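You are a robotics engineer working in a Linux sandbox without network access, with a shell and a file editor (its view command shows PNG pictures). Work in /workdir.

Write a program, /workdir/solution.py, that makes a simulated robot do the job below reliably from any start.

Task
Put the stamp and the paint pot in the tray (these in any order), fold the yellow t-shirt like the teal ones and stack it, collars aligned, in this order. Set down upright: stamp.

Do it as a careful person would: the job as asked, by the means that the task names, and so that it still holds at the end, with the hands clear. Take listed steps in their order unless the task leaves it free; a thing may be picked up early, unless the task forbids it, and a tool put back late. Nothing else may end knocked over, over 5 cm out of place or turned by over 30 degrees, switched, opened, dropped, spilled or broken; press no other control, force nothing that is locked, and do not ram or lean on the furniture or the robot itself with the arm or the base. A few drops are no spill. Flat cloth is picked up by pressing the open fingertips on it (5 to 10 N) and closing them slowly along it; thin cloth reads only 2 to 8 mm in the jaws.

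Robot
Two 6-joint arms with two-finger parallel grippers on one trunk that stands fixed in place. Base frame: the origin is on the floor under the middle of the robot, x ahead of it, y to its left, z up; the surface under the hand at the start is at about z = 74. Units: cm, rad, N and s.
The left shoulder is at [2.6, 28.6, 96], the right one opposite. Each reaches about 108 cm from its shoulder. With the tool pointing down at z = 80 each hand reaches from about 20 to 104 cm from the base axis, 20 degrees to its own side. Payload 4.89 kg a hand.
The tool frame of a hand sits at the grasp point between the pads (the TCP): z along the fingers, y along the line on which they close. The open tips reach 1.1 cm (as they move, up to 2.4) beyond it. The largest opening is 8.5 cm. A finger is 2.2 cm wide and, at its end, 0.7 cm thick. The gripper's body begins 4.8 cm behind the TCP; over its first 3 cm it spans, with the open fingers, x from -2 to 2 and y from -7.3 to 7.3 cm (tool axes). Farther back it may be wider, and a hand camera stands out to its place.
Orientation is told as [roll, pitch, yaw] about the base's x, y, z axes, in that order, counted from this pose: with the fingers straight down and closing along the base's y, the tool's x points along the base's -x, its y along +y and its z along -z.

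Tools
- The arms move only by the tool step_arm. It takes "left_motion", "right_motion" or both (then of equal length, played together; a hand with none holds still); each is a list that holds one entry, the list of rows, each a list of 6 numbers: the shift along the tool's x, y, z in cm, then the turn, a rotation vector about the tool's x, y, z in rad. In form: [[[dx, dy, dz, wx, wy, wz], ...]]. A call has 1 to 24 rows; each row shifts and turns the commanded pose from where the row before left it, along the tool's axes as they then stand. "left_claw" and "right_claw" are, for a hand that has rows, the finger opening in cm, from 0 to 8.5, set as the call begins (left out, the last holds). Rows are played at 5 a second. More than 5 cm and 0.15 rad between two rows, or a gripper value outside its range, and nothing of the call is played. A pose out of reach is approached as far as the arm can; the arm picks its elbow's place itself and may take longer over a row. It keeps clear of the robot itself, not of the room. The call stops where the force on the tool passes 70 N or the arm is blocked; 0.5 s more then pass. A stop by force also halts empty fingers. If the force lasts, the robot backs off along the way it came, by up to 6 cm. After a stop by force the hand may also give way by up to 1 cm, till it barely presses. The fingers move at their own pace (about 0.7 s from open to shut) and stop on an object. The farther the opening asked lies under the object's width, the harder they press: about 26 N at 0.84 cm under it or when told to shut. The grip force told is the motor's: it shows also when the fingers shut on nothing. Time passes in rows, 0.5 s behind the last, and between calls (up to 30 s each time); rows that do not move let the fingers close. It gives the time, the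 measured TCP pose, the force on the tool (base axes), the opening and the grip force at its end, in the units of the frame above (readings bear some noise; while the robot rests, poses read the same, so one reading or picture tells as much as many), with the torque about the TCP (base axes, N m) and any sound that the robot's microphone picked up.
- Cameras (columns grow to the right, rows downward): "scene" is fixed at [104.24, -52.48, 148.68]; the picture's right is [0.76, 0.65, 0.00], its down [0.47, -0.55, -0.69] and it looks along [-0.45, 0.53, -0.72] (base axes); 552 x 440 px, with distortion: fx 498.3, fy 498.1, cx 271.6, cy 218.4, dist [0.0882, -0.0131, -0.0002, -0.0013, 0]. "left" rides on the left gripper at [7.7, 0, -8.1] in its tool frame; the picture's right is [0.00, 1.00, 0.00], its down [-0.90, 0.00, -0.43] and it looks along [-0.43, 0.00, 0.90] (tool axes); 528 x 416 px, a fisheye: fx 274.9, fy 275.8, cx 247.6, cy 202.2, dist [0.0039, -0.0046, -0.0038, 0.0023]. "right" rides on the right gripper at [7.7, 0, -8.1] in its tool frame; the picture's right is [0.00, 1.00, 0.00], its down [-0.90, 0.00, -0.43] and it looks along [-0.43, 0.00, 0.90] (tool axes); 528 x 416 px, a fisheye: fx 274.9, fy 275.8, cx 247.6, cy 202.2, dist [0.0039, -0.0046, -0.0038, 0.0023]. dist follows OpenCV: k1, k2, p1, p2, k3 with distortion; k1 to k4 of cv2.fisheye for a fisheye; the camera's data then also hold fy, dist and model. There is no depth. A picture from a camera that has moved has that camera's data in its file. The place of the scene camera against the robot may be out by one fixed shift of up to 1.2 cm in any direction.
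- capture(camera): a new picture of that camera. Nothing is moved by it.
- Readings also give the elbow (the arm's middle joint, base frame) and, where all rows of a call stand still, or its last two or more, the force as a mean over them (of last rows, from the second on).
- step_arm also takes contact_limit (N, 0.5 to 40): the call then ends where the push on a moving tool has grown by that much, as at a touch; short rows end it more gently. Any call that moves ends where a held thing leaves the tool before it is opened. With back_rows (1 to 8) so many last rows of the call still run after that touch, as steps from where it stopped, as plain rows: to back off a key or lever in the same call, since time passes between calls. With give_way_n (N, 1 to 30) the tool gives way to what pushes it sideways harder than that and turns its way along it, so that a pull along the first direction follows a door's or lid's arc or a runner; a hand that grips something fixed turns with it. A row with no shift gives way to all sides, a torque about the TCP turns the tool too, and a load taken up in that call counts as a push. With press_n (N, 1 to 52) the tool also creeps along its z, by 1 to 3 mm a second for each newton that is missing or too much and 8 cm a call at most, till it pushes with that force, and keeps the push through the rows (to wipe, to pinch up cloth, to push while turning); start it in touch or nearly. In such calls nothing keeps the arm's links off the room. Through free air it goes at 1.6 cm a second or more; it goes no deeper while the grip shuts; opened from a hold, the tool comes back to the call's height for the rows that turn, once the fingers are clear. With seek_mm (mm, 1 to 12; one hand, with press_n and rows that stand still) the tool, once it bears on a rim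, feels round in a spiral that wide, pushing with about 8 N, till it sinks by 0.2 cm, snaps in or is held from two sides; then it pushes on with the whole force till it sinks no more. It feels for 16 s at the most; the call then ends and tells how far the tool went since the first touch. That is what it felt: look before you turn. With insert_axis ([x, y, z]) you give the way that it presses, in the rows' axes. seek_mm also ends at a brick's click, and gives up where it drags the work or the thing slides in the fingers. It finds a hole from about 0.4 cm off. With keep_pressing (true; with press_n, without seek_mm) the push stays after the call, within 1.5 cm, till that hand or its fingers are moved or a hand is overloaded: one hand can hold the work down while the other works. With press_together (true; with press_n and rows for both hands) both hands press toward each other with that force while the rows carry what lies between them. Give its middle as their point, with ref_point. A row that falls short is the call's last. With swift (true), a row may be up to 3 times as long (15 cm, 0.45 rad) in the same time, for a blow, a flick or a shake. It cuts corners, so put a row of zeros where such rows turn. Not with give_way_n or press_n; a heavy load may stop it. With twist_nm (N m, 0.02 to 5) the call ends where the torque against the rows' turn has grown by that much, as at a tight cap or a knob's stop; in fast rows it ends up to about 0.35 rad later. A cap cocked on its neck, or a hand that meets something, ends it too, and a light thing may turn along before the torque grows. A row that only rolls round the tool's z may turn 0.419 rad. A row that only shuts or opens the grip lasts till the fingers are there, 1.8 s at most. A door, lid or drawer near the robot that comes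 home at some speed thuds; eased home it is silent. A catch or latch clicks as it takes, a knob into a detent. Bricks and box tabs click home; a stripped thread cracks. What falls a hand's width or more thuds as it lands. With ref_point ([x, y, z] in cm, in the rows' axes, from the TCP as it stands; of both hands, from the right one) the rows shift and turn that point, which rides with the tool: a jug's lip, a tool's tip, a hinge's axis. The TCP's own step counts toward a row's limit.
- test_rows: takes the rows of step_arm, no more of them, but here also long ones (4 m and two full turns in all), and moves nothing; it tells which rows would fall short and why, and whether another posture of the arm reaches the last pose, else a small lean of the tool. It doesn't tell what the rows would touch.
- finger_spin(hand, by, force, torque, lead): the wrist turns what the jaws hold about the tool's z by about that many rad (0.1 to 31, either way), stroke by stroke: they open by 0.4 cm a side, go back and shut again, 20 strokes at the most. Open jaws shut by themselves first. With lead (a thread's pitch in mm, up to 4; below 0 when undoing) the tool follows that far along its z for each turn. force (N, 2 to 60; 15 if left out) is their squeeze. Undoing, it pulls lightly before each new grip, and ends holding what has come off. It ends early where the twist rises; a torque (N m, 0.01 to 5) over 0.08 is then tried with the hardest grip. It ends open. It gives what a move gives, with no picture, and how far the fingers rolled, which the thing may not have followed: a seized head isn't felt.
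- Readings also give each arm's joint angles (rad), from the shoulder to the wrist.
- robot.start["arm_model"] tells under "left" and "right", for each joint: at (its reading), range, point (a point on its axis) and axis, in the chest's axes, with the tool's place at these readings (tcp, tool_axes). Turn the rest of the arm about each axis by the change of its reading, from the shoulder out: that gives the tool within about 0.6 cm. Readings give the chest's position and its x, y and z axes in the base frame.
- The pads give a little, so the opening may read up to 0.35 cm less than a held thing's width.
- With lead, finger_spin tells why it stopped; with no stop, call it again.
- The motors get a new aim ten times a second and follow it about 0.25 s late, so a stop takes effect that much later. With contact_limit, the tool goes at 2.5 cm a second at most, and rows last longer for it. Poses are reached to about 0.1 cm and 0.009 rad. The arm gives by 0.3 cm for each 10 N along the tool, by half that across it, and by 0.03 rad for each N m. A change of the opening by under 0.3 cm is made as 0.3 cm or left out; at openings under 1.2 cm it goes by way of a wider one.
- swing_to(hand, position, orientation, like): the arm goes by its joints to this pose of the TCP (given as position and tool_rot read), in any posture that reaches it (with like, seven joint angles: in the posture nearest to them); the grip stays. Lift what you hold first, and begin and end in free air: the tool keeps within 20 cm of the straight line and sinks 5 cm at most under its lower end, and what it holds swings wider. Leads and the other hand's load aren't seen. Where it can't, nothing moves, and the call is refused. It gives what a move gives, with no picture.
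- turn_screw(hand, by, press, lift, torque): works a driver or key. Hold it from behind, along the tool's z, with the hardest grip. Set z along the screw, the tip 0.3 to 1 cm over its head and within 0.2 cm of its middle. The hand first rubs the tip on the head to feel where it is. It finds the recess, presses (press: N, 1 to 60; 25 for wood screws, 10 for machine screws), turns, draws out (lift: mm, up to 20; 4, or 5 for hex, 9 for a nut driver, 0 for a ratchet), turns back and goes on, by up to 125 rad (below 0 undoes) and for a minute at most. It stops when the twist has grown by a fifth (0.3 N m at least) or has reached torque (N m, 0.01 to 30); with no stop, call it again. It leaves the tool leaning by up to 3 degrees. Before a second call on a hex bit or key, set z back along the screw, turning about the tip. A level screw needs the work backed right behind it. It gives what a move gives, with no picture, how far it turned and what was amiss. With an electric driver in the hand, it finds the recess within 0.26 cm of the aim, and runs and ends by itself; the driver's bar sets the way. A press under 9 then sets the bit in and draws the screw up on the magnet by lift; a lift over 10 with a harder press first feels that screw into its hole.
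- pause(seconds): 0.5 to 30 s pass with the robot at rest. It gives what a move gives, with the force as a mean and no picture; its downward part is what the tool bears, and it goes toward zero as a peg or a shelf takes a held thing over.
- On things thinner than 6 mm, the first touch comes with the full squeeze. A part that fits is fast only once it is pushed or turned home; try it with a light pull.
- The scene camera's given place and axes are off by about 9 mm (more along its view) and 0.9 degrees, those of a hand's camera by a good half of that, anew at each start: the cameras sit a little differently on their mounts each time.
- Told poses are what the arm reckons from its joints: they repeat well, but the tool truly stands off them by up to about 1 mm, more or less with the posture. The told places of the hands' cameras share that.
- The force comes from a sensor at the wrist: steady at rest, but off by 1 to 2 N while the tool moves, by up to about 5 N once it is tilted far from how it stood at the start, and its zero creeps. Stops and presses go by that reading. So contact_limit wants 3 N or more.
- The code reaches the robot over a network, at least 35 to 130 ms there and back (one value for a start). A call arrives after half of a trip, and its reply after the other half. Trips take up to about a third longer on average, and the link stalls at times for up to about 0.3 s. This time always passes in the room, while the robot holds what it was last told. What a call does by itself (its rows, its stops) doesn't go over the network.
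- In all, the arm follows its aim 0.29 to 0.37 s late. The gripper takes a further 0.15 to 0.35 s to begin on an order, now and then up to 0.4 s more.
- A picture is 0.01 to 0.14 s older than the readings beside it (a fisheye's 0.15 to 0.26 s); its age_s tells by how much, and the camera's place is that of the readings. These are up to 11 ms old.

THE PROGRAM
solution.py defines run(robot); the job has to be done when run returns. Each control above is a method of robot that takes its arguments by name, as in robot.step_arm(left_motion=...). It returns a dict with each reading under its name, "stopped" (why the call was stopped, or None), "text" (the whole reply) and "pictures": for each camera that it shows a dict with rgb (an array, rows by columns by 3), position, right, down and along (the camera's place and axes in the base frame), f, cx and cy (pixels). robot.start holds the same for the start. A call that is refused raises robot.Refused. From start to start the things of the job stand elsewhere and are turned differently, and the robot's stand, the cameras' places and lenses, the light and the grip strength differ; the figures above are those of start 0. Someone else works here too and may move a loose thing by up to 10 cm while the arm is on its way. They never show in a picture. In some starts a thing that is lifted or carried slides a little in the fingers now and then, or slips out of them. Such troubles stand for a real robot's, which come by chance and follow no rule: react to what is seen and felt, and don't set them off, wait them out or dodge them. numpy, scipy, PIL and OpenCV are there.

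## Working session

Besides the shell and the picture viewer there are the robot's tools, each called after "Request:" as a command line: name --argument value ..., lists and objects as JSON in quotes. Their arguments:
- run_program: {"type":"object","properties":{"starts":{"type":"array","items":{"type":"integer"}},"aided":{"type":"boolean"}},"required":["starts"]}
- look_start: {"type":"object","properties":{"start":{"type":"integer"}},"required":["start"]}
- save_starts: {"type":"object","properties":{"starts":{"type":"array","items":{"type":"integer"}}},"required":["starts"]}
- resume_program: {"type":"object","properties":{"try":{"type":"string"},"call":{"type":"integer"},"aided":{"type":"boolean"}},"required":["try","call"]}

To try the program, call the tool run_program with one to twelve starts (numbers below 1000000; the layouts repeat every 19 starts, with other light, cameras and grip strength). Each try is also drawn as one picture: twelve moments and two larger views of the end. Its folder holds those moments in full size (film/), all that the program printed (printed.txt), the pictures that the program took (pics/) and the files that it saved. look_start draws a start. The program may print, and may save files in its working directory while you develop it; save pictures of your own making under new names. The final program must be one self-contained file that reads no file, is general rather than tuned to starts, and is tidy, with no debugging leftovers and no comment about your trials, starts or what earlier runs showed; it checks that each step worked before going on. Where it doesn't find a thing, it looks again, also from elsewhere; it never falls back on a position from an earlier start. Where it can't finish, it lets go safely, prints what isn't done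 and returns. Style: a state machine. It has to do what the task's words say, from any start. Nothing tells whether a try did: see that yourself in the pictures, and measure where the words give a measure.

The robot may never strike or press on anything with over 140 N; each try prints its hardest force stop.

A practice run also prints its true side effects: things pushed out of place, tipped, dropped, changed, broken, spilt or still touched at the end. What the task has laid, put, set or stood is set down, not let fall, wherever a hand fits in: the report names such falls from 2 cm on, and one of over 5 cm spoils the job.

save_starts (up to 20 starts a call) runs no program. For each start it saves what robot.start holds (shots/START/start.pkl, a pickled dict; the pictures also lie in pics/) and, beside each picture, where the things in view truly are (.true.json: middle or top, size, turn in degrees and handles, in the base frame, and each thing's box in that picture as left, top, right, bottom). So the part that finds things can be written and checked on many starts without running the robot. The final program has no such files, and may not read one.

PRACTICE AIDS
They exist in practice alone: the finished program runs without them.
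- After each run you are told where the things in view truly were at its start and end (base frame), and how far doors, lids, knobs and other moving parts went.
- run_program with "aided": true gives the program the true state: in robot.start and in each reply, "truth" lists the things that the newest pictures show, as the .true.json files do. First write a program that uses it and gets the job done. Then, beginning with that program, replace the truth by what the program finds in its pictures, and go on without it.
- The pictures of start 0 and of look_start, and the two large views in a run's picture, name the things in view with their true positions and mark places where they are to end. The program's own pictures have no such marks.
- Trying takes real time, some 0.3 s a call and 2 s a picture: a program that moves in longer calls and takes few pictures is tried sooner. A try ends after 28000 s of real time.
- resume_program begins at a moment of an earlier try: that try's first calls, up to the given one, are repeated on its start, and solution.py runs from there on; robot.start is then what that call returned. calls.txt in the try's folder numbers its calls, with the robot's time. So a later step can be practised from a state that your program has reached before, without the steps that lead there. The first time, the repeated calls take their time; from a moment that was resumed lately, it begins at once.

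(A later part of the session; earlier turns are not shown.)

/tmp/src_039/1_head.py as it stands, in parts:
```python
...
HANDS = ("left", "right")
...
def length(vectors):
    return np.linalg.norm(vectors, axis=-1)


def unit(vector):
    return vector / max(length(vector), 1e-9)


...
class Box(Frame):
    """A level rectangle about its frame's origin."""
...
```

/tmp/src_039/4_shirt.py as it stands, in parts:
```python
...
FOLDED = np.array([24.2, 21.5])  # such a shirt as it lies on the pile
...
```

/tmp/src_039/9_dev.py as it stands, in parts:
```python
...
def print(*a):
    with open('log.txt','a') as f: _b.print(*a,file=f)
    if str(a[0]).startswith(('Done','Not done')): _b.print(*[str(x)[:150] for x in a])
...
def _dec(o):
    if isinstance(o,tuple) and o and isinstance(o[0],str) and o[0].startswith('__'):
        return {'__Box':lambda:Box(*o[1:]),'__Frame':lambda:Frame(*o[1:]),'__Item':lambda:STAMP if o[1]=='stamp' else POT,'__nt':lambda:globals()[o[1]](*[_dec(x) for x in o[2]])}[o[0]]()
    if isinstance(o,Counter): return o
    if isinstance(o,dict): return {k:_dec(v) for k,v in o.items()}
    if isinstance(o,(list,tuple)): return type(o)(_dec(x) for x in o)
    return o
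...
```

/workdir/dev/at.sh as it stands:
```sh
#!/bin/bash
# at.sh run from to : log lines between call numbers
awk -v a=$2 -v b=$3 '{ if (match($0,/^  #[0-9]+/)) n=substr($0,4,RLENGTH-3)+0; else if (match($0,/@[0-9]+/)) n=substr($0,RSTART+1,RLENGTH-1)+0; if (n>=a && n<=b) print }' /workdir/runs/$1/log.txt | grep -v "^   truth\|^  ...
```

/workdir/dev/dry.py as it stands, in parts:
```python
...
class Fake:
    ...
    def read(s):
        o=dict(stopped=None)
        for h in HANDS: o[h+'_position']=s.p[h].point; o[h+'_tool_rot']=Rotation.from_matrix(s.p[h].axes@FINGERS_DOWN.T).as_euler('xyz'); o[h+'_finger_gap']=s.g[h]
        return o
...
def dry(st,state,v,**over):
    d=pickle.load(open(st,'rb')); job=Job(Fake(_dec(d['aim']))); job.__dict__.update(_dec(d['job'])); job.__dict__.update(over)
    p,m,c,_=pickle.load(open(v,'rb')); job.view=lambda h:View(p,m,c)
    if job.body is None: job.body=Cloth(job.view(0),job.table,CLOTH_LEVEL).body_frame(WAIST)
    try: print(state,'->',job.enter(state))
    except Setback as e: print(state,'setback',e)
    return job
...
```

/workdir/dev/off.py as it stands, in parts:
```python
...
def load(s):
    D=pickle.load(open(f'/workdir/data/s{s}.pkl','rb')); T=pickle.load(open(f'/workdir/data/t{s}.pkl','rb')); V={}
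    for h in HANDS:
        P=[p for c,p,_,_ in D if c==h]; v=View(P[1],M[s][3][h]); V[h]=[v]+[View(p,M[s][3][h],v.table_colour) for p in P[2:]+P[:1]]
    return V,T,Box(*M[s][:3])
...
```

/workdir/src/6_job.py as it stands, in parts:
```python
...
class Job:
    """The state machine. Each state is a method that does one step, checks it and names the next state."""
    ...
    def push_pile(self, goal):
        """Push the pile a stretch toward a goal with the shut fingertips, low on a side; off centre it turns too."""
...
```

View /workdir/viz/a.png

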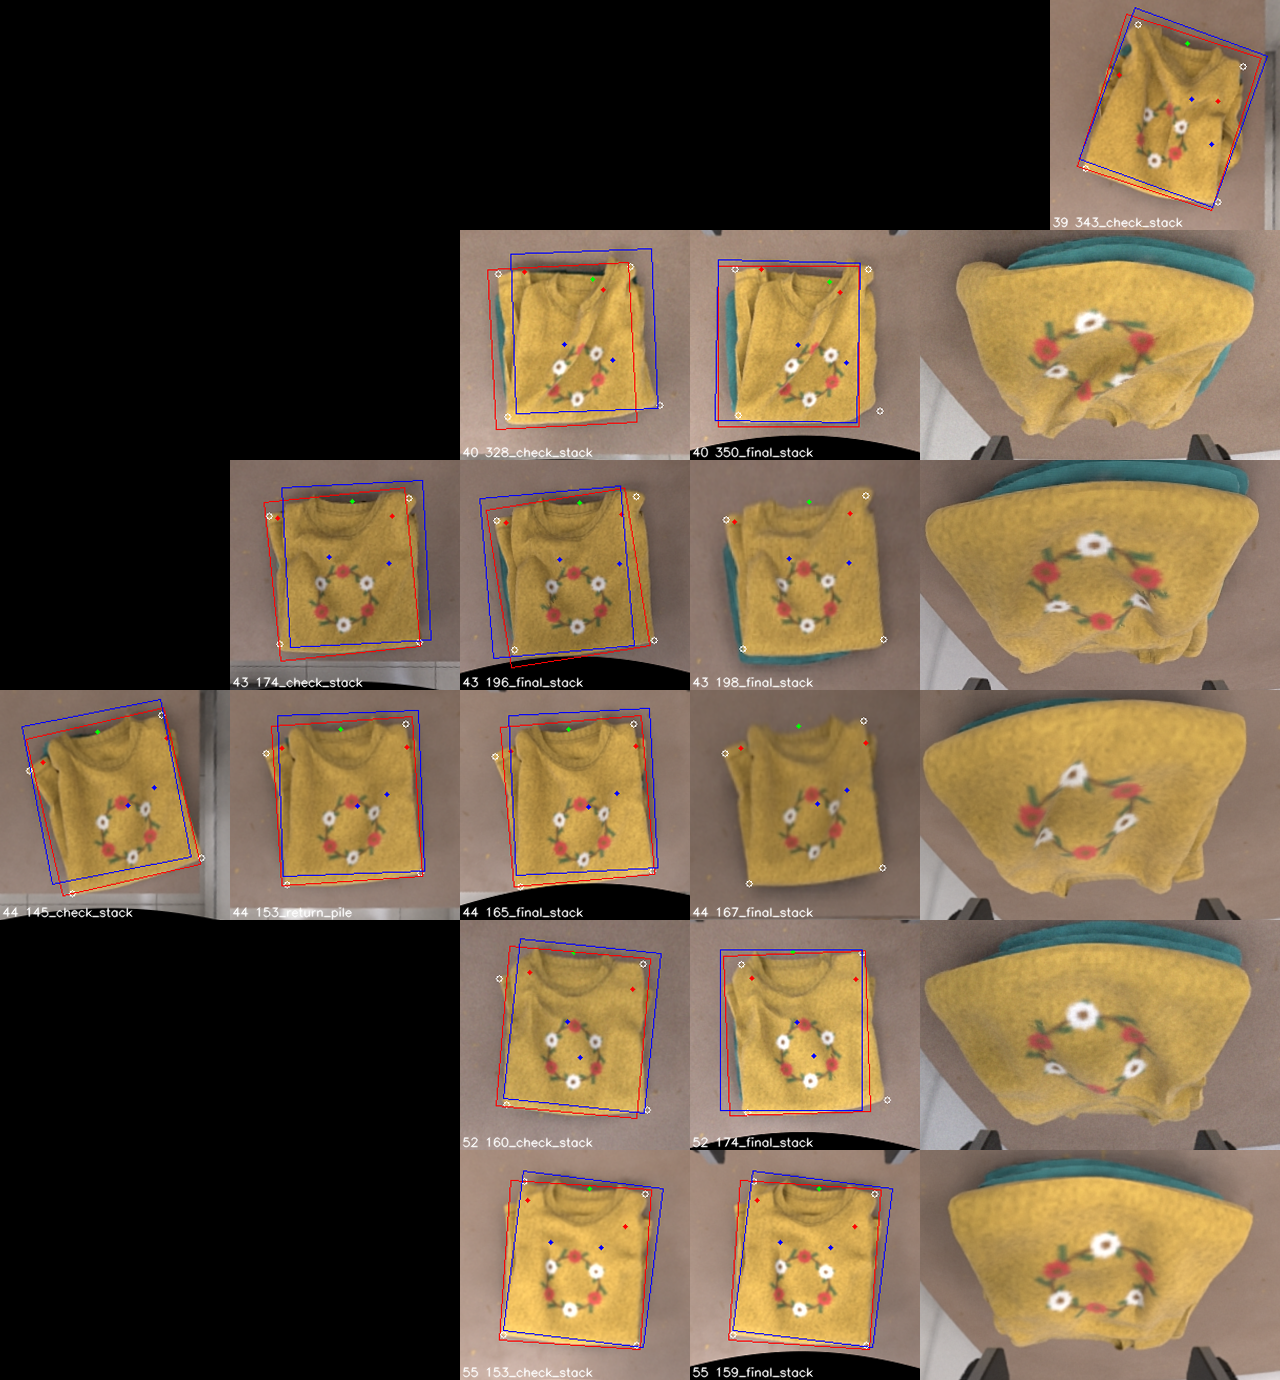

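```bash
cd /workdir; cat > /tmp/pp.py <<'P'
import sys; sys.argv=['x']; exec(open('/workdir/dev/dry.py').read().split("if __name__")[0])
import re
for s in (40,43,52,44,49,39):
    L=open(f'/workdir/runs/039_start{s}/log.txt').read()
    st=sorted(glob.glob(f'/workdir/runs/039_start{s}/st*pile.pkl'))[0]
    for m in list(re.finditer(r'   pile \[(.*?)\] (\S+) (goal|home) \[(.*?)\] (\S+)',L))[:5]:
        p=np.array(m.group(1).split(),float); g=np.array(m.group(4).split(),float)
        if length(p-g)<2.2: continue
        d=pickle.load(open(st,'rb')); job=Job(Fake(_dec(d['aim']))); job.__dict__.update(_dec(d['job']))
        job.pile=Box(p,np.radians(float(m.group(2))),FOLDED); job.push_pile(Box(g,np.radians(float(m.group(5))),FOLDED))
        h=min(HANDS,key=lambda h:job.arms.aim[h].point[2]); a=job.arms.aim[h].axes
        print(s,m.group(3),p,g,h,'z',a[:,2].round(2).tolist(),'closing',a[:,1].round(2).tolist(),'lean along way %.2f'%(a[:2,2]@unit(g-p)))
P
python3 /tmp/pp.py; dev/at.sh 039_start40 299 315 F | cut -c1-170 | grep -v g8.5;  dev/at.sh 039_start40 333 345 F | cut -c1-170| grep -v g8.5; grep "teal" runs/039_start40/log.txt | tail -8
```

```text
40 goal [ 81.9 -54.5] [ 76.5 -42.6] right z [-0.0, 0.37, -0.93] closing [0.89, 0.42, 0.17] lean along way 0.33
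40 goal [ 78.7 -45. ] [ 77.1 -41.4] right z [-0.21, 0.48, -0.85] closing [0.91, 0.41, -0.0] lean along way 0.52
40 home [ 77.3 -40.9] [ 82.  -54.9] right z [0.17, -0.5, -0.85] closing [-0.95, -0.32, 0.0] lean along way 0.52
43 goal [ 74.8 -56.6] [ 72.9 -45.7] right z [-0.09, 0.51, -0.85] closing [-0.99, -0.17, -0.0] lean along way 0.52
43 home [ 73.  -44.2] [ 75.  -56.5] right z [0.08, -0.52, -0.85] closing [-0.99, -0.16, 0.0] lean along way 0.52
52 goal [ 91.3 -43.3] [ 85.9 -31.4] right z [0.19, 0.33, -0.92] closing [0.83, 0.44, 0.34] lean along way 0.22
52 goal [ 88.  -31.4] [ 86.8 -28.6] right z [-0.02, 0.46, -0.89] closing [-0.93, -0.34, -0.15] lean along way 0.43
    unreachable row right [ 81.9  -7.1 108.1]
    unreachable row right [ 82.   -7.6 106.5]
    unreachable row right [ 82.2  -8.1 104.9]
    unreachable row right [ 82.3  -8.7 103.3]
52 home [ 87.6 -29.1] [ 91.2 -43.4] right z [0.13, -0.51, -0.85] closing [-0.97, -0.24, 0.0] lean along way 0.52
44 home [ 78.6 -30.1] [ 79.1 -20.1] right z [0.03, 0.52, -0.85] closing [-1.0, 0.05, 0.0] lean along way 0.52
44 home [ 80.5 -21.9] [ 79.1 -20.1] right z [-0.2, 0.44, -0.88] closing [0.85, 0.53, 0.07] lean along way 0.47
49 goal [ 86.7 -66.9] [ 83. -36.] right z [0.25, 0.3, -0.92] closing [-0.94, -0.16, -0.3] lean along way 0.27
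49 goal [ 86.4 -53.9] [ 83.  -34.8] right z [0.05, 0.44, -0.9] closing [-0.97, -0.18, -0.14] lean along way 0.43
49 goal [ 85.4 -41.7] [83.  -2.6] right z [0.19, 0.13, -0.97] closing [0.42, 0.88, 0.21] lean along way 0.12
 #299 l [88.3 7.1 82.7] F[0.4 0.1 -0.3] g3.0 r [87.8 -9.1 82.6] F[0.3 0.5 -0.5] g2.97 
 == check_packet @299 t=685 real 4478 
 #300 l [56. 34. 105.9] F[0.6 0.6 0.3] g3.0 r [76.5 -3. 110.6] F[0.2 0.6 -0.4] g8.48 
 packet [75.3 -0.9] [22.5 22.4] 5 size/stray/fill/centre/collar [0.9, 0.39, 0.39, 0.17, 0.64]
 == fetch_pile @301 t=689 real 4488 
 pile [81.9 -54.5] 4.0 goal [76.5 -42.6] 4.0
 #304 l [56. 34. 105.9] F[0.8 0.4 0.3] g3.0 r [87.8 -69.2 83.4] F[0.2 1.4 0.4] g0.0 
 #305 r [87.8 -69.2 77.3] F[0.4 1.7 0.5] g0.0 contact_limit 
 #306 r [82.2 -56.9 78.6] F[-1.1 4.4 11.] g0.0 
 == fetch_pile @306 t=702 real 4505 
 #307 r [82.3 -57. 89.1] F[0.1 1.8 0.] g0.0 
 pile [78.7 -45.] 2.0 goal [77.1 -41.4] 2.0
 #310 l [56. 34. 106.] F[0.1 0.2 0.2] g3.0 r [85.1 -60. 83.2] F[0.6 2.4 0.4] g0.0 
 #311 r [85.1 -60. 77.1] F[0.4 2.2 0.3] g0.0 contact_limit 
 #312 r [83.2 -55.9 77.7] F[-0.2 2.5 -0.1] g0.0 
 == fetch_pile @312 t=714 real 4520 
 #313 r [83.2 -55.9 89.] F[0.2 2.1 0.1] g0.0 
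 pile [77.1 -40.6] 3.0 goal [77.1 -40.6] 3.0
 == stack @315 t=718 real 4526 
 #333 l [75.8 30.2 76.8] F[0.7 0.7 0.] g6.04 
 == return_tray @333 t=763 real 4755 
 #334 l [75.9 30.2 89.] F[0.4 0.6 -0.5] g6.04 
 == return_pile @336 t=768 real 4759 
 pile [77.3 -40.9] 6.0 home [82. -54.9] 4.0
 #340 r [73.1 -25.8 77.1] F[-0.5 -0.5 0.1] g0.0 contact_limit 
 #341 r [77.6 -39.6 77.7] F[-0.7 -0.8 -0.1] g0.0 
 == return_pile @341 t=782 real 4797 
 #342 r [75.5 -33. 89.] F[-0.5 -0.9 -0.4] g0.0 
 pile [81.1 -56.3] 1.0 home [82. -54.9] 4.0
 == check_tray @344 t=787 real 4803 
   teal [76.8, -39.1, 77.1] -87.0 [21.5, 24.4, 2.1]
   teal [79.0, -42.4, 75.0] -88.0 [21.5, 24.4, 2.1]
   teal [76.8, -39.1, 77.1] -87.0 [21.5, 24.4, 2.1]
   teal [79.0, -42.4, 75.0] -88.0 [21.5, 24.4, 2.1]
   teal [80.6, -53.6, 77.1] -90.0 [21.5, 24.4, 2.1]
   teal [81.4, -53.4, 75.0] -91.0 [21.5, 24.4, 2.1]
   teal [80.6, -53.6, 77.1] -90.0 [21.5, 24.4, 2.1]
   teal [81.4, -53.4, 75.0] -91.0 [21.5, 24.4, 2.1]
```

```bash
cd /workdir; dev/at.sh 039_start49 321 360 F | cut -c1-170 | grep -v "g8.5" | head -40; python3 - <<'P'
import pickle,glob,cv2,numpy as np
vs=[f for f in sorted(glob.glob('runs/039_start49/v*.pkl')) if 322<int(f[-7:-4])<360][:6]; ims=[]
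for f in vs:
    d=pickle.load(open(f,'rb')); im=np.ascontiguousarray(d[0]['rgb'][20:330,40:470,::-1]); cv2.putText(im,f[-8:-4],(3,15),0,.5,(0,0,255)); ims.append(im)
    print(f[-8:-4],[{k:v for k,v in t.items() if k not in('name','size')} for t in d[3] if 'teal' in t['name']])
cv2.imwrite('viz/a.png',np.vstack([np.hstack(ims[:3]),np.hstack(ims[3:])]))
P
```

```text
 == fetch_pile @321 t=706 real 4640 
 pile [86.7 -66.9] 4.0 goal [83. -36.] 4.0
 #324 l [55.9 28.8 105.8] F[0. -0.4 -0.9] g3.04 r [87.8 -81.9 83.3] F[-2.1 0.7 0.7] g0.0 
 #325 r [87.8 -82. 77.3] F[-2.1 1. 0.7] g0.0 contact_limit 
 #326 r [86.1 -67.6 77.8] F[-2.2 1. 0.4] g0.0 
 == fetch_pile @326 t=721 real 4660 
 #327 r [83.1 -71.3 89.] F[-2. 0.8 0.1] g0.0 
 pile [86.4 -53.9] -0.0 goal [83. -34.8] 0.0
 #330 l [55.9 28.7 105.8] F[-0.6 -0.5 -0.8] g3.04 r [88.7 -69.1 83.2] F[-2.5 1. 1.] g0.0 
 #331 r [88.7 -69.1 77.1] F[-2.2 1.1 0.9] g0.0 contact_limit 
 #332 r [86. -54.8 77.8] F[-3.6 1.5 6.9] g0.0 
 == fetch_pile @332 t=738 real 4681 
 #333 r [86. -54.8 88.9] F[-2.1 1.2 0.3] g0.0 
 pile [85.4 -41.7] -94.0 goal [83. -2.6] -57.0
 #336 l [55.9 28.7 105.8] F[-0.1 -0.4 -0.7] g3.04 r [99. -45.4 83.4] F[-1.1 0.6 1.1] g0.0 
 #337 r [99. -45.5 77.3] F[-0.6 0.5 0.9] g0.0 contact_limit 
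 #338 r [86.3 -38.2 77.9] F[-1.3 0.2 0.3] g0.0 
 == fetch_pile @338 t=752 real 4699 
 #339 r [84.2 -39.8 89.] F[-1.2 0.3 0.2] g0.0 
 #340 l [55.9 28.8 105.8] F[-0.1 -0.4 -0.2] g3.04 r [79.9 -34.7 111.] F[0.3 -0.1 0.6] g8.49 
 #342 l [56. 28.7 105.8] F[-0.5 -0.3 -0.9] g3.04 r [58.6 -48.8 121.9] F[-0.5 0.3 0.9] g8.49 
fetch_pile: the pile is not seen
 #347 r [56.1 -39.1 106.] F[-0.4 -0.6 0.7] g8.49 
 == fetch_pile @347 t=766 real 4717 
fetch_pile: the pile is not seen
 #355 r [56. -39.2 106.] F[0. 0.1 0.9] g8.49 
 == fetch_pile @355 t=779 real 4731 
fetch_pile: the pile is not seen
v323 [{'centre': [87.0, -66.7, 77.1], 'yaw': -86.0, 'tilt': 0, 'foot_top_z': [76.1, 78.1]}, {'centre': [88.3, -67.2, 75.0], 'yaw': -88.0, 'tilt': 0, 'foot_top_z': [73.8, 76.2]}]
v329 [{'centre': [86.7, -53.3, 77.1], 'yaw': -91.0, 'tilt': 0, 'foot_top_z': [76.1, 78.1]}, {'centre': [87.6, -54.9, 75.0], 'yaw': -93.0, 'tilt': 0, 'foot_top_z': [73.8, 76.2]}]
v335 [{'centre': [85.7, -40.6, 77.1], 'yaw': -95.0, 'tilt': 0, 'foot_top_z': [76.1, 78.1]}, {'centre': [86.6, -43.9, 75.0], 'yaw': -96.0, 'tilt': 0, 'foot_top_z': [73.8, 76.2]}]
v341 [{'centre': [70.8, -38.4, 77.1], 'yaw': -75.0, 'tilt': 0, 'foot_top_z': [76.1, 78.1]}, {'centre': [73.3, -40.2, 72.4], 'yaw': -76.0, 'tilt': 0, 'foot_top_z': [68.1, 76.7]}]
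v343 []
v345 [{'centre': [70.8, -38.4, 77.1], 'yaw': -75.0, 'tilt': 0, 'foot_top_z': [76.1, 78.1]}, {'centre': [73.3, -40.2, 72.4], 'yaw': -76.0, 'tilt': 0, 'foot_top_z': [68.1, 76.7]}]
```

View /workdir/viz/a.png

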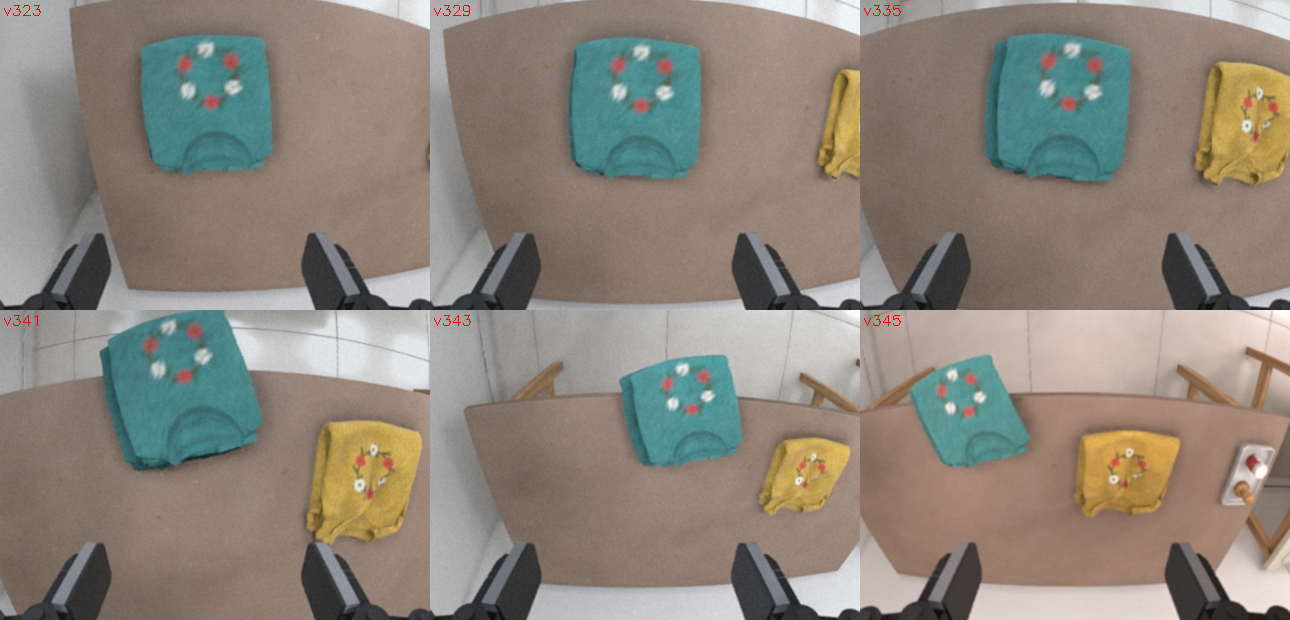

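```bash
cd /workdir; dev/at.sh 039_start38 176 184 F | cut -c1-230 | grep -v drift; echo; dev/at.sh 039_start42 213 219 F | cut -c1-260; cat dev/insp.py | head -20
```

```text
 #176 l [69.3 7.9 93.1] F[-1.1 -1.1 -0.6] g0.52 r [68.6 -8. 93.] F[0.1 1.1 -0.3] g0.36 
 #179 l [89.6 9.9 78.1] F[-0.1 -0.8 2.9] g0.56 r [90.2 -6.1 77.9] F[-0.6 1.3 2.2] g0.36 
 #180 l [89.5 9.9 77.9] F[-0.2 -0.3 0.2] g2.96 r [90.2 -6.1 77.8] F[0.9 0. 1.] g3.04 
 #181 l [92.3 10.1 81.4] F[0.1 -0.3 -0.8] g2.96 r [90.1 -6.2 81.8] F[-0.2 0.2 -0.7] g3.04 
 TEXT ['left hand  (row 4: joint 3 at its end; short by 1.1 cm and 0.0 rad)']
fold_half: the left hand fell short of its goal
 #182 r [56. -34.2 105.8] F[0.1 -0.2 -0.2] g3.04 
 #183 l [56. 34. 106.] F[0.1 -0.6 -0.8] g2.96 
 == make_room @183 t=430 real 2744 
 == gather @183 t=430 real 2744 
 #184 l [56. 34. 106.] F[-0.4 -0.4 -0.9] g2.96 r [72.3 -6.2 121.9] F[-0.2 0.6 -0.4] g8.48 
 pinch {'left': array([71.7, 10.5])}

 #213 l [97. 48.8 81.1] F[0.6 0.2 -0.8] g2.55 r [96.9 -7.3 81.1] F[1.9 0. -0.6] g2.52 
 == inspect @213 t=504 real 3517 
 #214 l [65.2 21.4 121.5] F[0.4 -0.1 -0.5] g8.53 r [56.2 -19.9 105.8] F[0.4 0.6 0.2] g2.52 
 drape [[47.3 -17.2]
 [10.1 22.4]] match 0.94 span 54.9
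 == lay_again @215 t=508 real 3527 (0, 1)
 pinch {'left': array([65.2, 33.]), 'right': array([97.3, -4.6])}
 #216 l [65.2 33. 77.2] F[0.3 0.6 -0.6] g4.03 r [97. -4.6 76.6] F[1.8 -0.9 0.3] g4.03 stopped in row 13 (right hand): the force on the tool passed its limit at 70 N (the 
lay_again: a move was stopped: stopped in row 13 (right hand): the force on the tool passed its limit at 70 N (the readings are from after the stop); the commanded pose i
 #217 l [55.9 55.4 106.] F[-0.3 0.5 -0.4] g4.03 
 #218 r [55.8 -19.9 105.9] F[0.2 0.2 -0.4] g4.03 
 == make_room @218 t=518 real 3567 
 == gather @218 t=518 real 3567 
 #219 l [67.5 15.4 121.9] F[0.7 0.4 -0.4] g8.47 r [55.9 -19.9 106.] F[-0.1 0.2 -0.3] g4.03 
 pinch {'left': array([97.6, 48.2])}
import sys,re,os
exec(''.join(open(f).read() for f in sorted(__import__('glob').glob('/workdir/src/[1-5]_*.py'))))
import pickle,glob,time
np.set_printoptions(suppress=True,linewidth=200,precision=1)
dev=open('/workdir/src/9_dev.py').read(); exec(dev[dev.index('def _dec'):dev.index('_D={}')]); Errand=namedtuple('Errand','a b c d')
ims=[]
for run in sys.argv[1:]:
  for st in sorted(glob.glob(run+'/st*_inspect.pkl')):
    d=pickle.load(open(st,'rb')); J=_dec(d['job']); n=d['n']
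    cs=[c for c in sorted(glob.glob(run+'/c*_inspect.png')) if n<int(c[-15:-12])<=n+5]
    if not cs: continue
    k=int(cs[-1][-15:-12]); p,m,c,truth=pickle.load(open(f'{run}/v{k:03d}.pkl','rb')); view=View(p,m,c)
    cloth=Cloth(view,J['table'],TABLE+.5); t=time.time(); dr,mt=recognise(cloth,*J['laid_from']); dr=dr.right_way_up(cloth,J.get('tips'))
    G=[dr.grips(cloth).get(i) for i in range(4)]; held=dr.held_tips()
    opts=[(LAYS_TO_GO[(a,b)]+.5*held.keys().isdisjoint((a,b)),a,b) for a,b in LAYS_TO_GO if G[a] and G[b] and can_hold(dict(left=G[a].place,right=G[b].place))]
    c=(cloth.points.min(0)+cloth.points.max(0))/2; hi=c+(26,33); S=0.24; g=Grid(hi-(52,66),hi,S)
    im=np.ascontiguousarray(np.clip(view.sample(view.rgb,at(g.xy,TABLE+.5)),0,255).astype(np.uint8)[::-1,::-1]); px=lambda p:(int((hi[1]-p[1])/S),int((hi[0]-p[0])/S))
    for h in dr.halves(): cv2.polylines(im,[np.array([px(p) for p in h])],True,(0,90,255),1)
    for t in truth or []:
        if 'own_corners' in t:
```

```bash
cd /workdir; python3 - <<'P'
import glob,cv2,numpy as np
fs=sorted(glob.glob('runs/039_start51/c*_inspect.png'))+sorted(glob.glob('runs/039_start42/c21[45]_inspect.png'))
ims=[]
for f in fs:
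    im=cv2.resize(cv2.imread(f),None,fx=.72,fy=.72,interpolation=cv2.INTER_AREA); cv2.putText(im,f[14:-12],(150,12),0,.45,(255,255,255)); ims.append(im)
while len(ims)%4: ims.append(np.zeros_like(ims[0]))
cv2.imwrite('viz/a.png',np.vstack([np.hstack(ims[i:i+4]) for i in range(0,len(ims),4)]))
P
grep -h "drape\|^ \[\|== gather\|== lay\|flat" runs/039_start51/log.txt | tr -d '\n' | sed 's/ == /\n/g' | cut -c1-170
```

```text
gather @43 t=82 real 98    drape [[47.3 10.3] [ 0.  -5.7]] match 0.94 span 46.5
lay_again @69 t=147 real 669 (3, 2)   drape [[ 47.3  17.2] [ 47.3 -17.2]] match 0.83 span 28.1
gather @79 t=178 real 884    drape [[ 10.1  22.4] [ 10.1 -22.4]] match 0.95 span 49.2
lay_again @105 t=246 real 1412 (1, 2)   drape [[12.5 25. ] [47.3 17.2]] match 0.95 span 35.9
gather @115 t=278 real 1707    drape [[  3.9 -14.3] [ 47.3  17.2]] match 0.93 span 50.9
lay_again @141 t=355 real 2376 (1, 2)   drape [[47.3 -6.9] [47.3 17.2]] match 0.87 span 28.2
lay_again @152 t=386 real 2604 (3, 1)   drape [[ 0.  -5.7] [47.3 13.8]] match 0.93 span 54.7
lay_again @162 t=416 real 2816 (3, 2)   drape [[ 47.3 -13.8] [ 47.3  17.2]] match 0.94 span 34.6
gather @172 t=443 real 2996    drape [[ 12.5  25. ] [ 12.5 -25. ]] match 0.96 span 45.0
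lay_again @198 t=512 real 3596 (1, 2)   drape [[12.5 25. ] [43.7 17.2]] match 0.96 span 35.9
gather @208 t=540 real 3805    drape [[ 1.2  0. ] [47.3  0. ]] match 0.73 span 41.5
gather @237 t=613 real 4386    drape [[47.3  0. ] [ 0.6  2.9]] match 0.75 span 42.1
gather @266 t=687 real 4895 
```

View /workdir/viz/a.png

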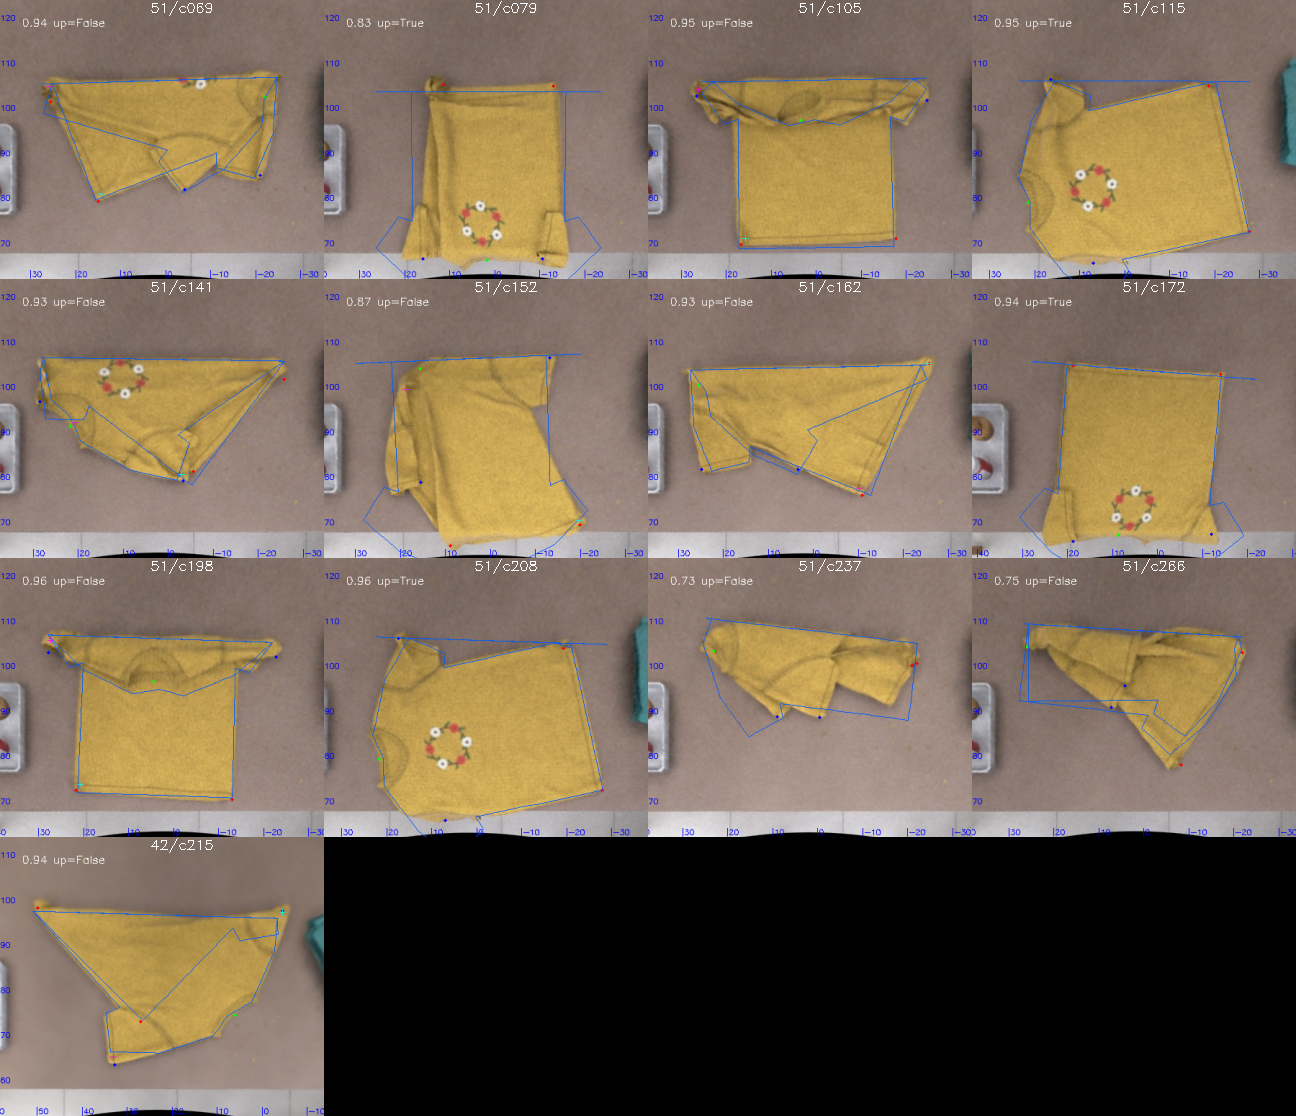

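```bash
cd /workdir && wc -l src/*.py && cat src/1_head.py src/2_view.py
```

```text
  135 src/1_head.py
  139 src/2_view.py
  138 src/3_things.py
  199 src/4_shirt.py
  187 src/5_arms.py
  770 src/6_job.py
   93 src/9_dev.py
 1661 total
"""Put the stamp and the paint pot in the tray, then fold the yellow t-shirt and stack it.

Lengths are in cm and angles in rad, in the base frame, unless a name says otherwise.
"""
from collections import Counter, namedtuple
from functools import partial
from itertools import product

import cv2
import numpy as np
from scipy.optimize import least_squares, minimize
from scipy.spatial.transform import Rotation

TABLE = 74.0
HANDS = ("left", "right")
SIDE = {"left": 1.0, "right": -1.0}
OTHER = {"left": "right", "right": "left"}
UP = np.array([0.0, 0.0, 1.0])
FINGERS_DOWN = np.diag([-1.0, 1.0, -1.0])


class Setback(Exception):
    """A step did not work; the job looks at the table again and goes on from what it sees."""


# ---------------------------------------------------------------- geometry

def turn(vector):
    return Rotation.from_rotvec(vector).as_matrix()


def direction(angle):
    return np.array([np.cos(angle), np.sin(angle)])


def bearing(vector):
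    return np.arctan2(vector[1], vector[0])


def wrap(angle, period=2 * np.pi):
    return (angle + period / 2) % period - period / 2


def length(vectors):
    return np.linalg.norm(vectors, axis=-1)


def unit(vector):
    return vector / max(length(vector), 1e-9)


def at(xy, z):
    """Points of the plane, raised to the height z."""
    xy = np.asarray(xy, float)[..., :2]
    return np.concatenate([xy, np.broadcast_to(z, xy.shape[:-1])[..., None]], -1)


class Frame:
    """A level frame: an origin and the bearing of its first axis."""

    def __init__(self, origin, angle):
        self.origin, self.angle = np.asarray(origin, float), angle
        self.axes = np.array([direction(angle), direction(angle + np.pi / 2)])

    def world(self, points):
        return self.origin + np.asarray(points, float) @ self.axes

    def local(self, points):
        return (np.asarray(points, float) - self.origin) @ self.axes.T


class Box(Frame):
    """A level rectangle about its frame's origin."""

    def __init__(self, origin, angle, size):
        super().__init__(origin, angle)
        self.size = np.asarray(size, float)

    @classmethod
    def around(cls, points, near=0.0):
        """The smallest box round the points, with its first axis nearest to the bearing `near`."""
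        angle = np.radians(cv2.minAreaRect(points.astype(np.float32))[2])
        frame = Frame((0, 0), near + wrap(angle - near, np.pi / 2))
        low, high = frame.local(points).min(0), frame.local(points).max(0)
        return cls(frame.world((low + high) / 2), frame.angle, high - low)

    def corners(self):
        return self.world(np.array([(1, 1), (1, -1), (-1, -1), (-1, 1)]) * self.size / 2)

    def outside(self, points):
        """How far points lie beyond the sides; below zero within."""
        return (np.abs(self.local(points)) - self.size / 2).max(-1)


class Grid:
    """Square cells over a part of the table; rows run along x and columns along y."""

    def __init__(self, low, high, step):
        self.low, self.step = np.asarray(low, float), step
        axes = [np.arange(a, b, step) for a, b in zip(low, high)]
        self.xy = np.stack(np.meshgrid(*axes, indexing="ij"), -1)

    def fill(self, *polygons):
        mask = np.zeros(self.xy.shape[:2], np.uint8)
        for polygon in polygons:
            cells = (polygon - self.low)[:, ::-1] / self.step
            cv2.fillPoly(mask, [np.round(cells * 16).astype(np.int32)], 1, shift=4)
        return mask > 0

    def read(self, image, points):
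        cells = np.round((np.asarray(points) - self.low) / self.step).astype(int)
        cells = np.clip(cells, 0, np.array(image.shape[:2]) - 1)
        return image[cells[..., 0], cells[..., 1]]

    def depth(self, mask):
        """For each cell of the mask, the distance to its outline."""
        return cv2.distanceTransform(mask.astype(np.uint8), cv2.DIST_L2, 5) * self.step

    def smooth(self, mask, operation, radius):
        size = 2 * int(round(radius / self.step)) + 1
        kernel = cv2.getStructuringElement(cv2.MORPH_ELLIPSE, (size, size))
        return cv2.morphologyEx(mask.astype(np.uint8), operation, kernel) > 0


def blobs(mask):
    """The connected parts of a mask with their holes filled, the largest first."""
    outlines = cv2.findContours(mask.astype(np.uint8), cv2.RETR_EXTERNAL, cv2.CHAIN_APPROX_NONE)[0]
    for outline in sorted(outlines, key=cv2.contourArea, reverse=True):
        yield cv2.drawContours(np.zeros(mask.shape, np.uint8), [outline], 0, 1, -1) > 0


def largest(mask):
    return next(blobs(mask), mask)


# ---------------------------------------------------------------- pictures

class View:
    """A picture of a hand's camera. Colours are log ratios (red/green, green/blue, green),
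    counted from those of the table top, which takes out the light and the camera's cast."""

    def __init__(self, picture, mount, table_colour=None):
        self.picture = picture
        self.focus = np.array([picture["f"], picture["fy"]])
        self.middle = np.array([picture["cx"], picture["cy"]])
        self.remount(mount)
        self.rgb = picture["rgb"].astype(np.float32)
        red, green, blue = np.moveaxis(np.log(cv2.GaussianBlur(self.rgb, (0, 0), 0.7) + 4), -1, 0)
        self.colour = np.stack([red - green, green - blue, green], -1)
        rows, columns = np.indices(green.shape)
        across, down = (columns - self.middle[0]) / self.focus[0], (rows - self.middle[1]) / self.focus[1]
        fingers = (down > 0.55) | ((np.abs(across) > 0.29) & (down > 0.1 + np.maximum(np.abs(across) - 0.5, 0)))
        self.clear = (~fingers & (np.hypot(across, down) < 0.98)).astype(np.float32)
        self.table_colour = self.measure_table_colour(table_colour)
        self.colour -= self.table_colour

    def remount(self, mount):
        """Correct the told camera pose by a shift and a turn in the camera's own axes."""
        axes = np.stack([self.picture[name] for name in ("right", "down", "along")], 1)
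        self.place, self.axes = self.picture["position"] + axes @ mount[:3], axes @ turn(mount[3:])

    def measure_table_colour(self, known):
        if known is None:
            ahead = Grid((72, -25), (115, 25), 1.0)
            known = np.median(self.sample(self.colour, at(ahead.xy, TABLE))[self.sees(ahead, TABLE)], axis=0)
        alike = (length(self.colour[..., :2] - known[:2]) < 0.05) & (self.clear > 0)
        return np.median(self.colour[alike], axis=0) if alike.sum() > 3000 else known

    def pixels(self, points):
        x, y, z = np.moveaxis((points - self.place) @ self.axes, -1, 0)
        radius = np.hypot(x, y) + 1e-9
        angle = np.arctan2(radius, z)
        bent = angle * np.polyval([*self.picture["dist"][::-1], 1], np.minimum(angle, 1.3) ** 2)
        return self.middle + self.focus * np.stack([x, y], -1) * (bent / radius)[..., None]

    def ground(self, pixels, z):
        """Where the rays of these pixels meet the level plane at z."""
        flat = (np.asarray(pixels, float) - self.middle) / self.focus
        bent = length(flat)[..., None] + 1e-9
        angle = bent
        for _ in range(4):
            angle = bent / np.polyval([*self.picture["dist"][::-1], 1], angle ** 2)
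        rays = np.concatenate([flat / bent * np.sin(angle), np.cos(angle)], -1) @ self.axes.T
        return self.place[:2] + rays[..., :2] * (z - self.place[2]) / np.minimum(rays[..., 2:], -1e-3)

    def sample(self, image, points):
        pixels = self.pixels(points).astype(np.float32)
        return cv2.remap(image, pixels[..., 0], pixels[..., 1], cv2.INTER_LINEAR)

    def sees(self, grid, z):
        return self.sample(self.clear, at(grid.xy, z)) > 0.99

    def plan(self, kind, grid, z):
        """The cells of the level plane at z that show this kind of colour."""
        return COLOURS[kind](*np.moveaxis(self.sample(self.colour, at(grid.xy, z)), -1, 0)) & self.sees(grid, z)

    def mask(self, kind):
        return COLOURS[kind](*np.moveaxis(self.colour, -1, 0)) & (self.clear > 0)


COLOURS = {
    "table": lambda a, b, light: (np.hypot(a, b) < 0.075) & (np.abs(light) < 0.5),
    "yellow": lambda a, b, light: (b > 0.27) & (a > -0.12) & (a < 0.25 * b + 0.02),
    "teal": lambda a, b, light: (a < -0.4) & (b < 0.05),
    "grey": lambda a, b, light: (a < -0.07) & (a > -0.3) & (b < 0.03),
    "white": lambda a, b, light: (a < -0.07) & (a > -0.3) & (b < 0.03) & (light > 0.2),
    "red": lambda a, b, light: (a > 0.3) & (b < 0.4 * a),
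    "wood": lambda a, b, light: (b > 0.11) & (a > 0.3 * b + 0.01) & (a < 1.1 * b),
}


def table_outline(view):
    """The pixels at which the table top ends, leaving out those where the picture does."""
    kernel = np.ones((7, 7), np.uint8)
    top = largest(cv2.morphologyEx(view.mask("table").astype(np.uint8), cv2.MORPH_OPEN, kernel))
    inner = cv2.erode(view.clear, kernel, borderValue=0) > 0
    rim = top & (cv2.erode(top.astype(np.uint8), np.ones((3, 3), np.uint8)) == 0) & inner
    rows, columns = np.argwhere(rim)[::2].T
    outward = -np.stack(np.gradient(cv2.GaussianBlur(top.astype(np.float32), (0, 0), 3)), -1)[rows, columns, ::-1]
    steps = np.arange(-2.0, 4.0, 0.25)[:, None] * (outward / (length(outward)[:, None] + 1e-9))[:, None]
    probes = (np.c_[columns, rows][:, None] + steps).astype(np.float32)
    light = cv2.remap(cv2.GaussianBlur(view.rgb.sum(-1), (0, 0), 1), probes[..., 0], probes[..., 1], cv2.INTER_CUBIC)
    rise = np.maximum(np.gradient(light, axis=1), 0)[..., None] ** 4 + 1e-9
    pixels = ((probes * rise).sum(1) / rise.sum(1))[light[:, -1] > 1.15 * light[:, 0]]
    return pixels[length(view.ground(pixels, TABLE) - view.place[:2]) < 110]


def calibrate(views):
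    """Find the table, and the camera mounts with which all views agree on its outline."""
    everyone = [view for hand in HANDS for view in views[hand]]
    outlines = [table_outline(view) for view in everyone]
    points = np.concatenate([view.ground(pixels, TABLE) for view, pixels in zip(everyone, outlines)])
    if len(points) < 300:
        raise Setback("the table top is not seen")
    low, high = np.percentile(points, (0.2, 99.8), axis=0)
    state = np.r_[np.zeros(12), (low + high) / 2, 0.0, high - low]
    spread = np.tile([0.4, 0.4, 0.4, 0.007, 0.007, 0.007], 2)

    def unpack(state):
        mounts = dict(zip(HANDS, state[:12].reshape(2, 6)))
        for hand in HANDS:
            for view in views[hand]:
                view.remount(mounts[hand])
        return Box(state[12:14], state[14], state[15:]), mounts

    def errors(state, firmness):
        table, _ = unpack(state)
        parts = [firmness * state[:12] / spread]
        for view, pixels in zip(everyone, outlines):
            points = view.ground(pixels, TABLE)
            slant = length(at(points, TABLE) - view.place) ** 2 / (view.place[2] - TABLE)
            misses = table.outside(points) / (0.004 * slant)
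            parts.append(np.sign(misses) * np.sqrt(np.log1p((misses / firmness) ** 2)))
        return np.concatenate(parts)

    for firmness in (12.0, 4.0, 1.0):
        state = least_squares(errors, state, x_scale=np.r_[spread, 1, 1, 0.01, 1, 1], args=(firmness,),
                              max_nfev=20).x
        table, _ = unpack(state)
        ends = [-table.size[1] / 2, table.size[1] / 2]
        for i, view in enumerate(everyone):
            local = table.local(view.ground(outlines[i], TABLE))
            axis = (np.abs(local) - table.size / 2).argmax(1)
            sign = np.sign(local[np.arange(len(local)), axis])
            flank = sign * table.local(view.place[:2])[axis] > table.size[axis] / 2 + 2
            outlines[i] = outlines[i][~flank]
            ends += list(local[np.abs(np.abs(local[:, 0]) - table.size[0] / 2) < 1, 1])
        # the table runs on at least as far as its long edges do
        low, high = np.percentile(ends, (0.5, 99.5))
        low, high = (end if abs(end) > abs(side) + 4 else side for end, side in zip((low, high), ends))
        state[12:14], state[16] = table.world((0, (low + high) / 2)), high - low
    return unpack(state)
```

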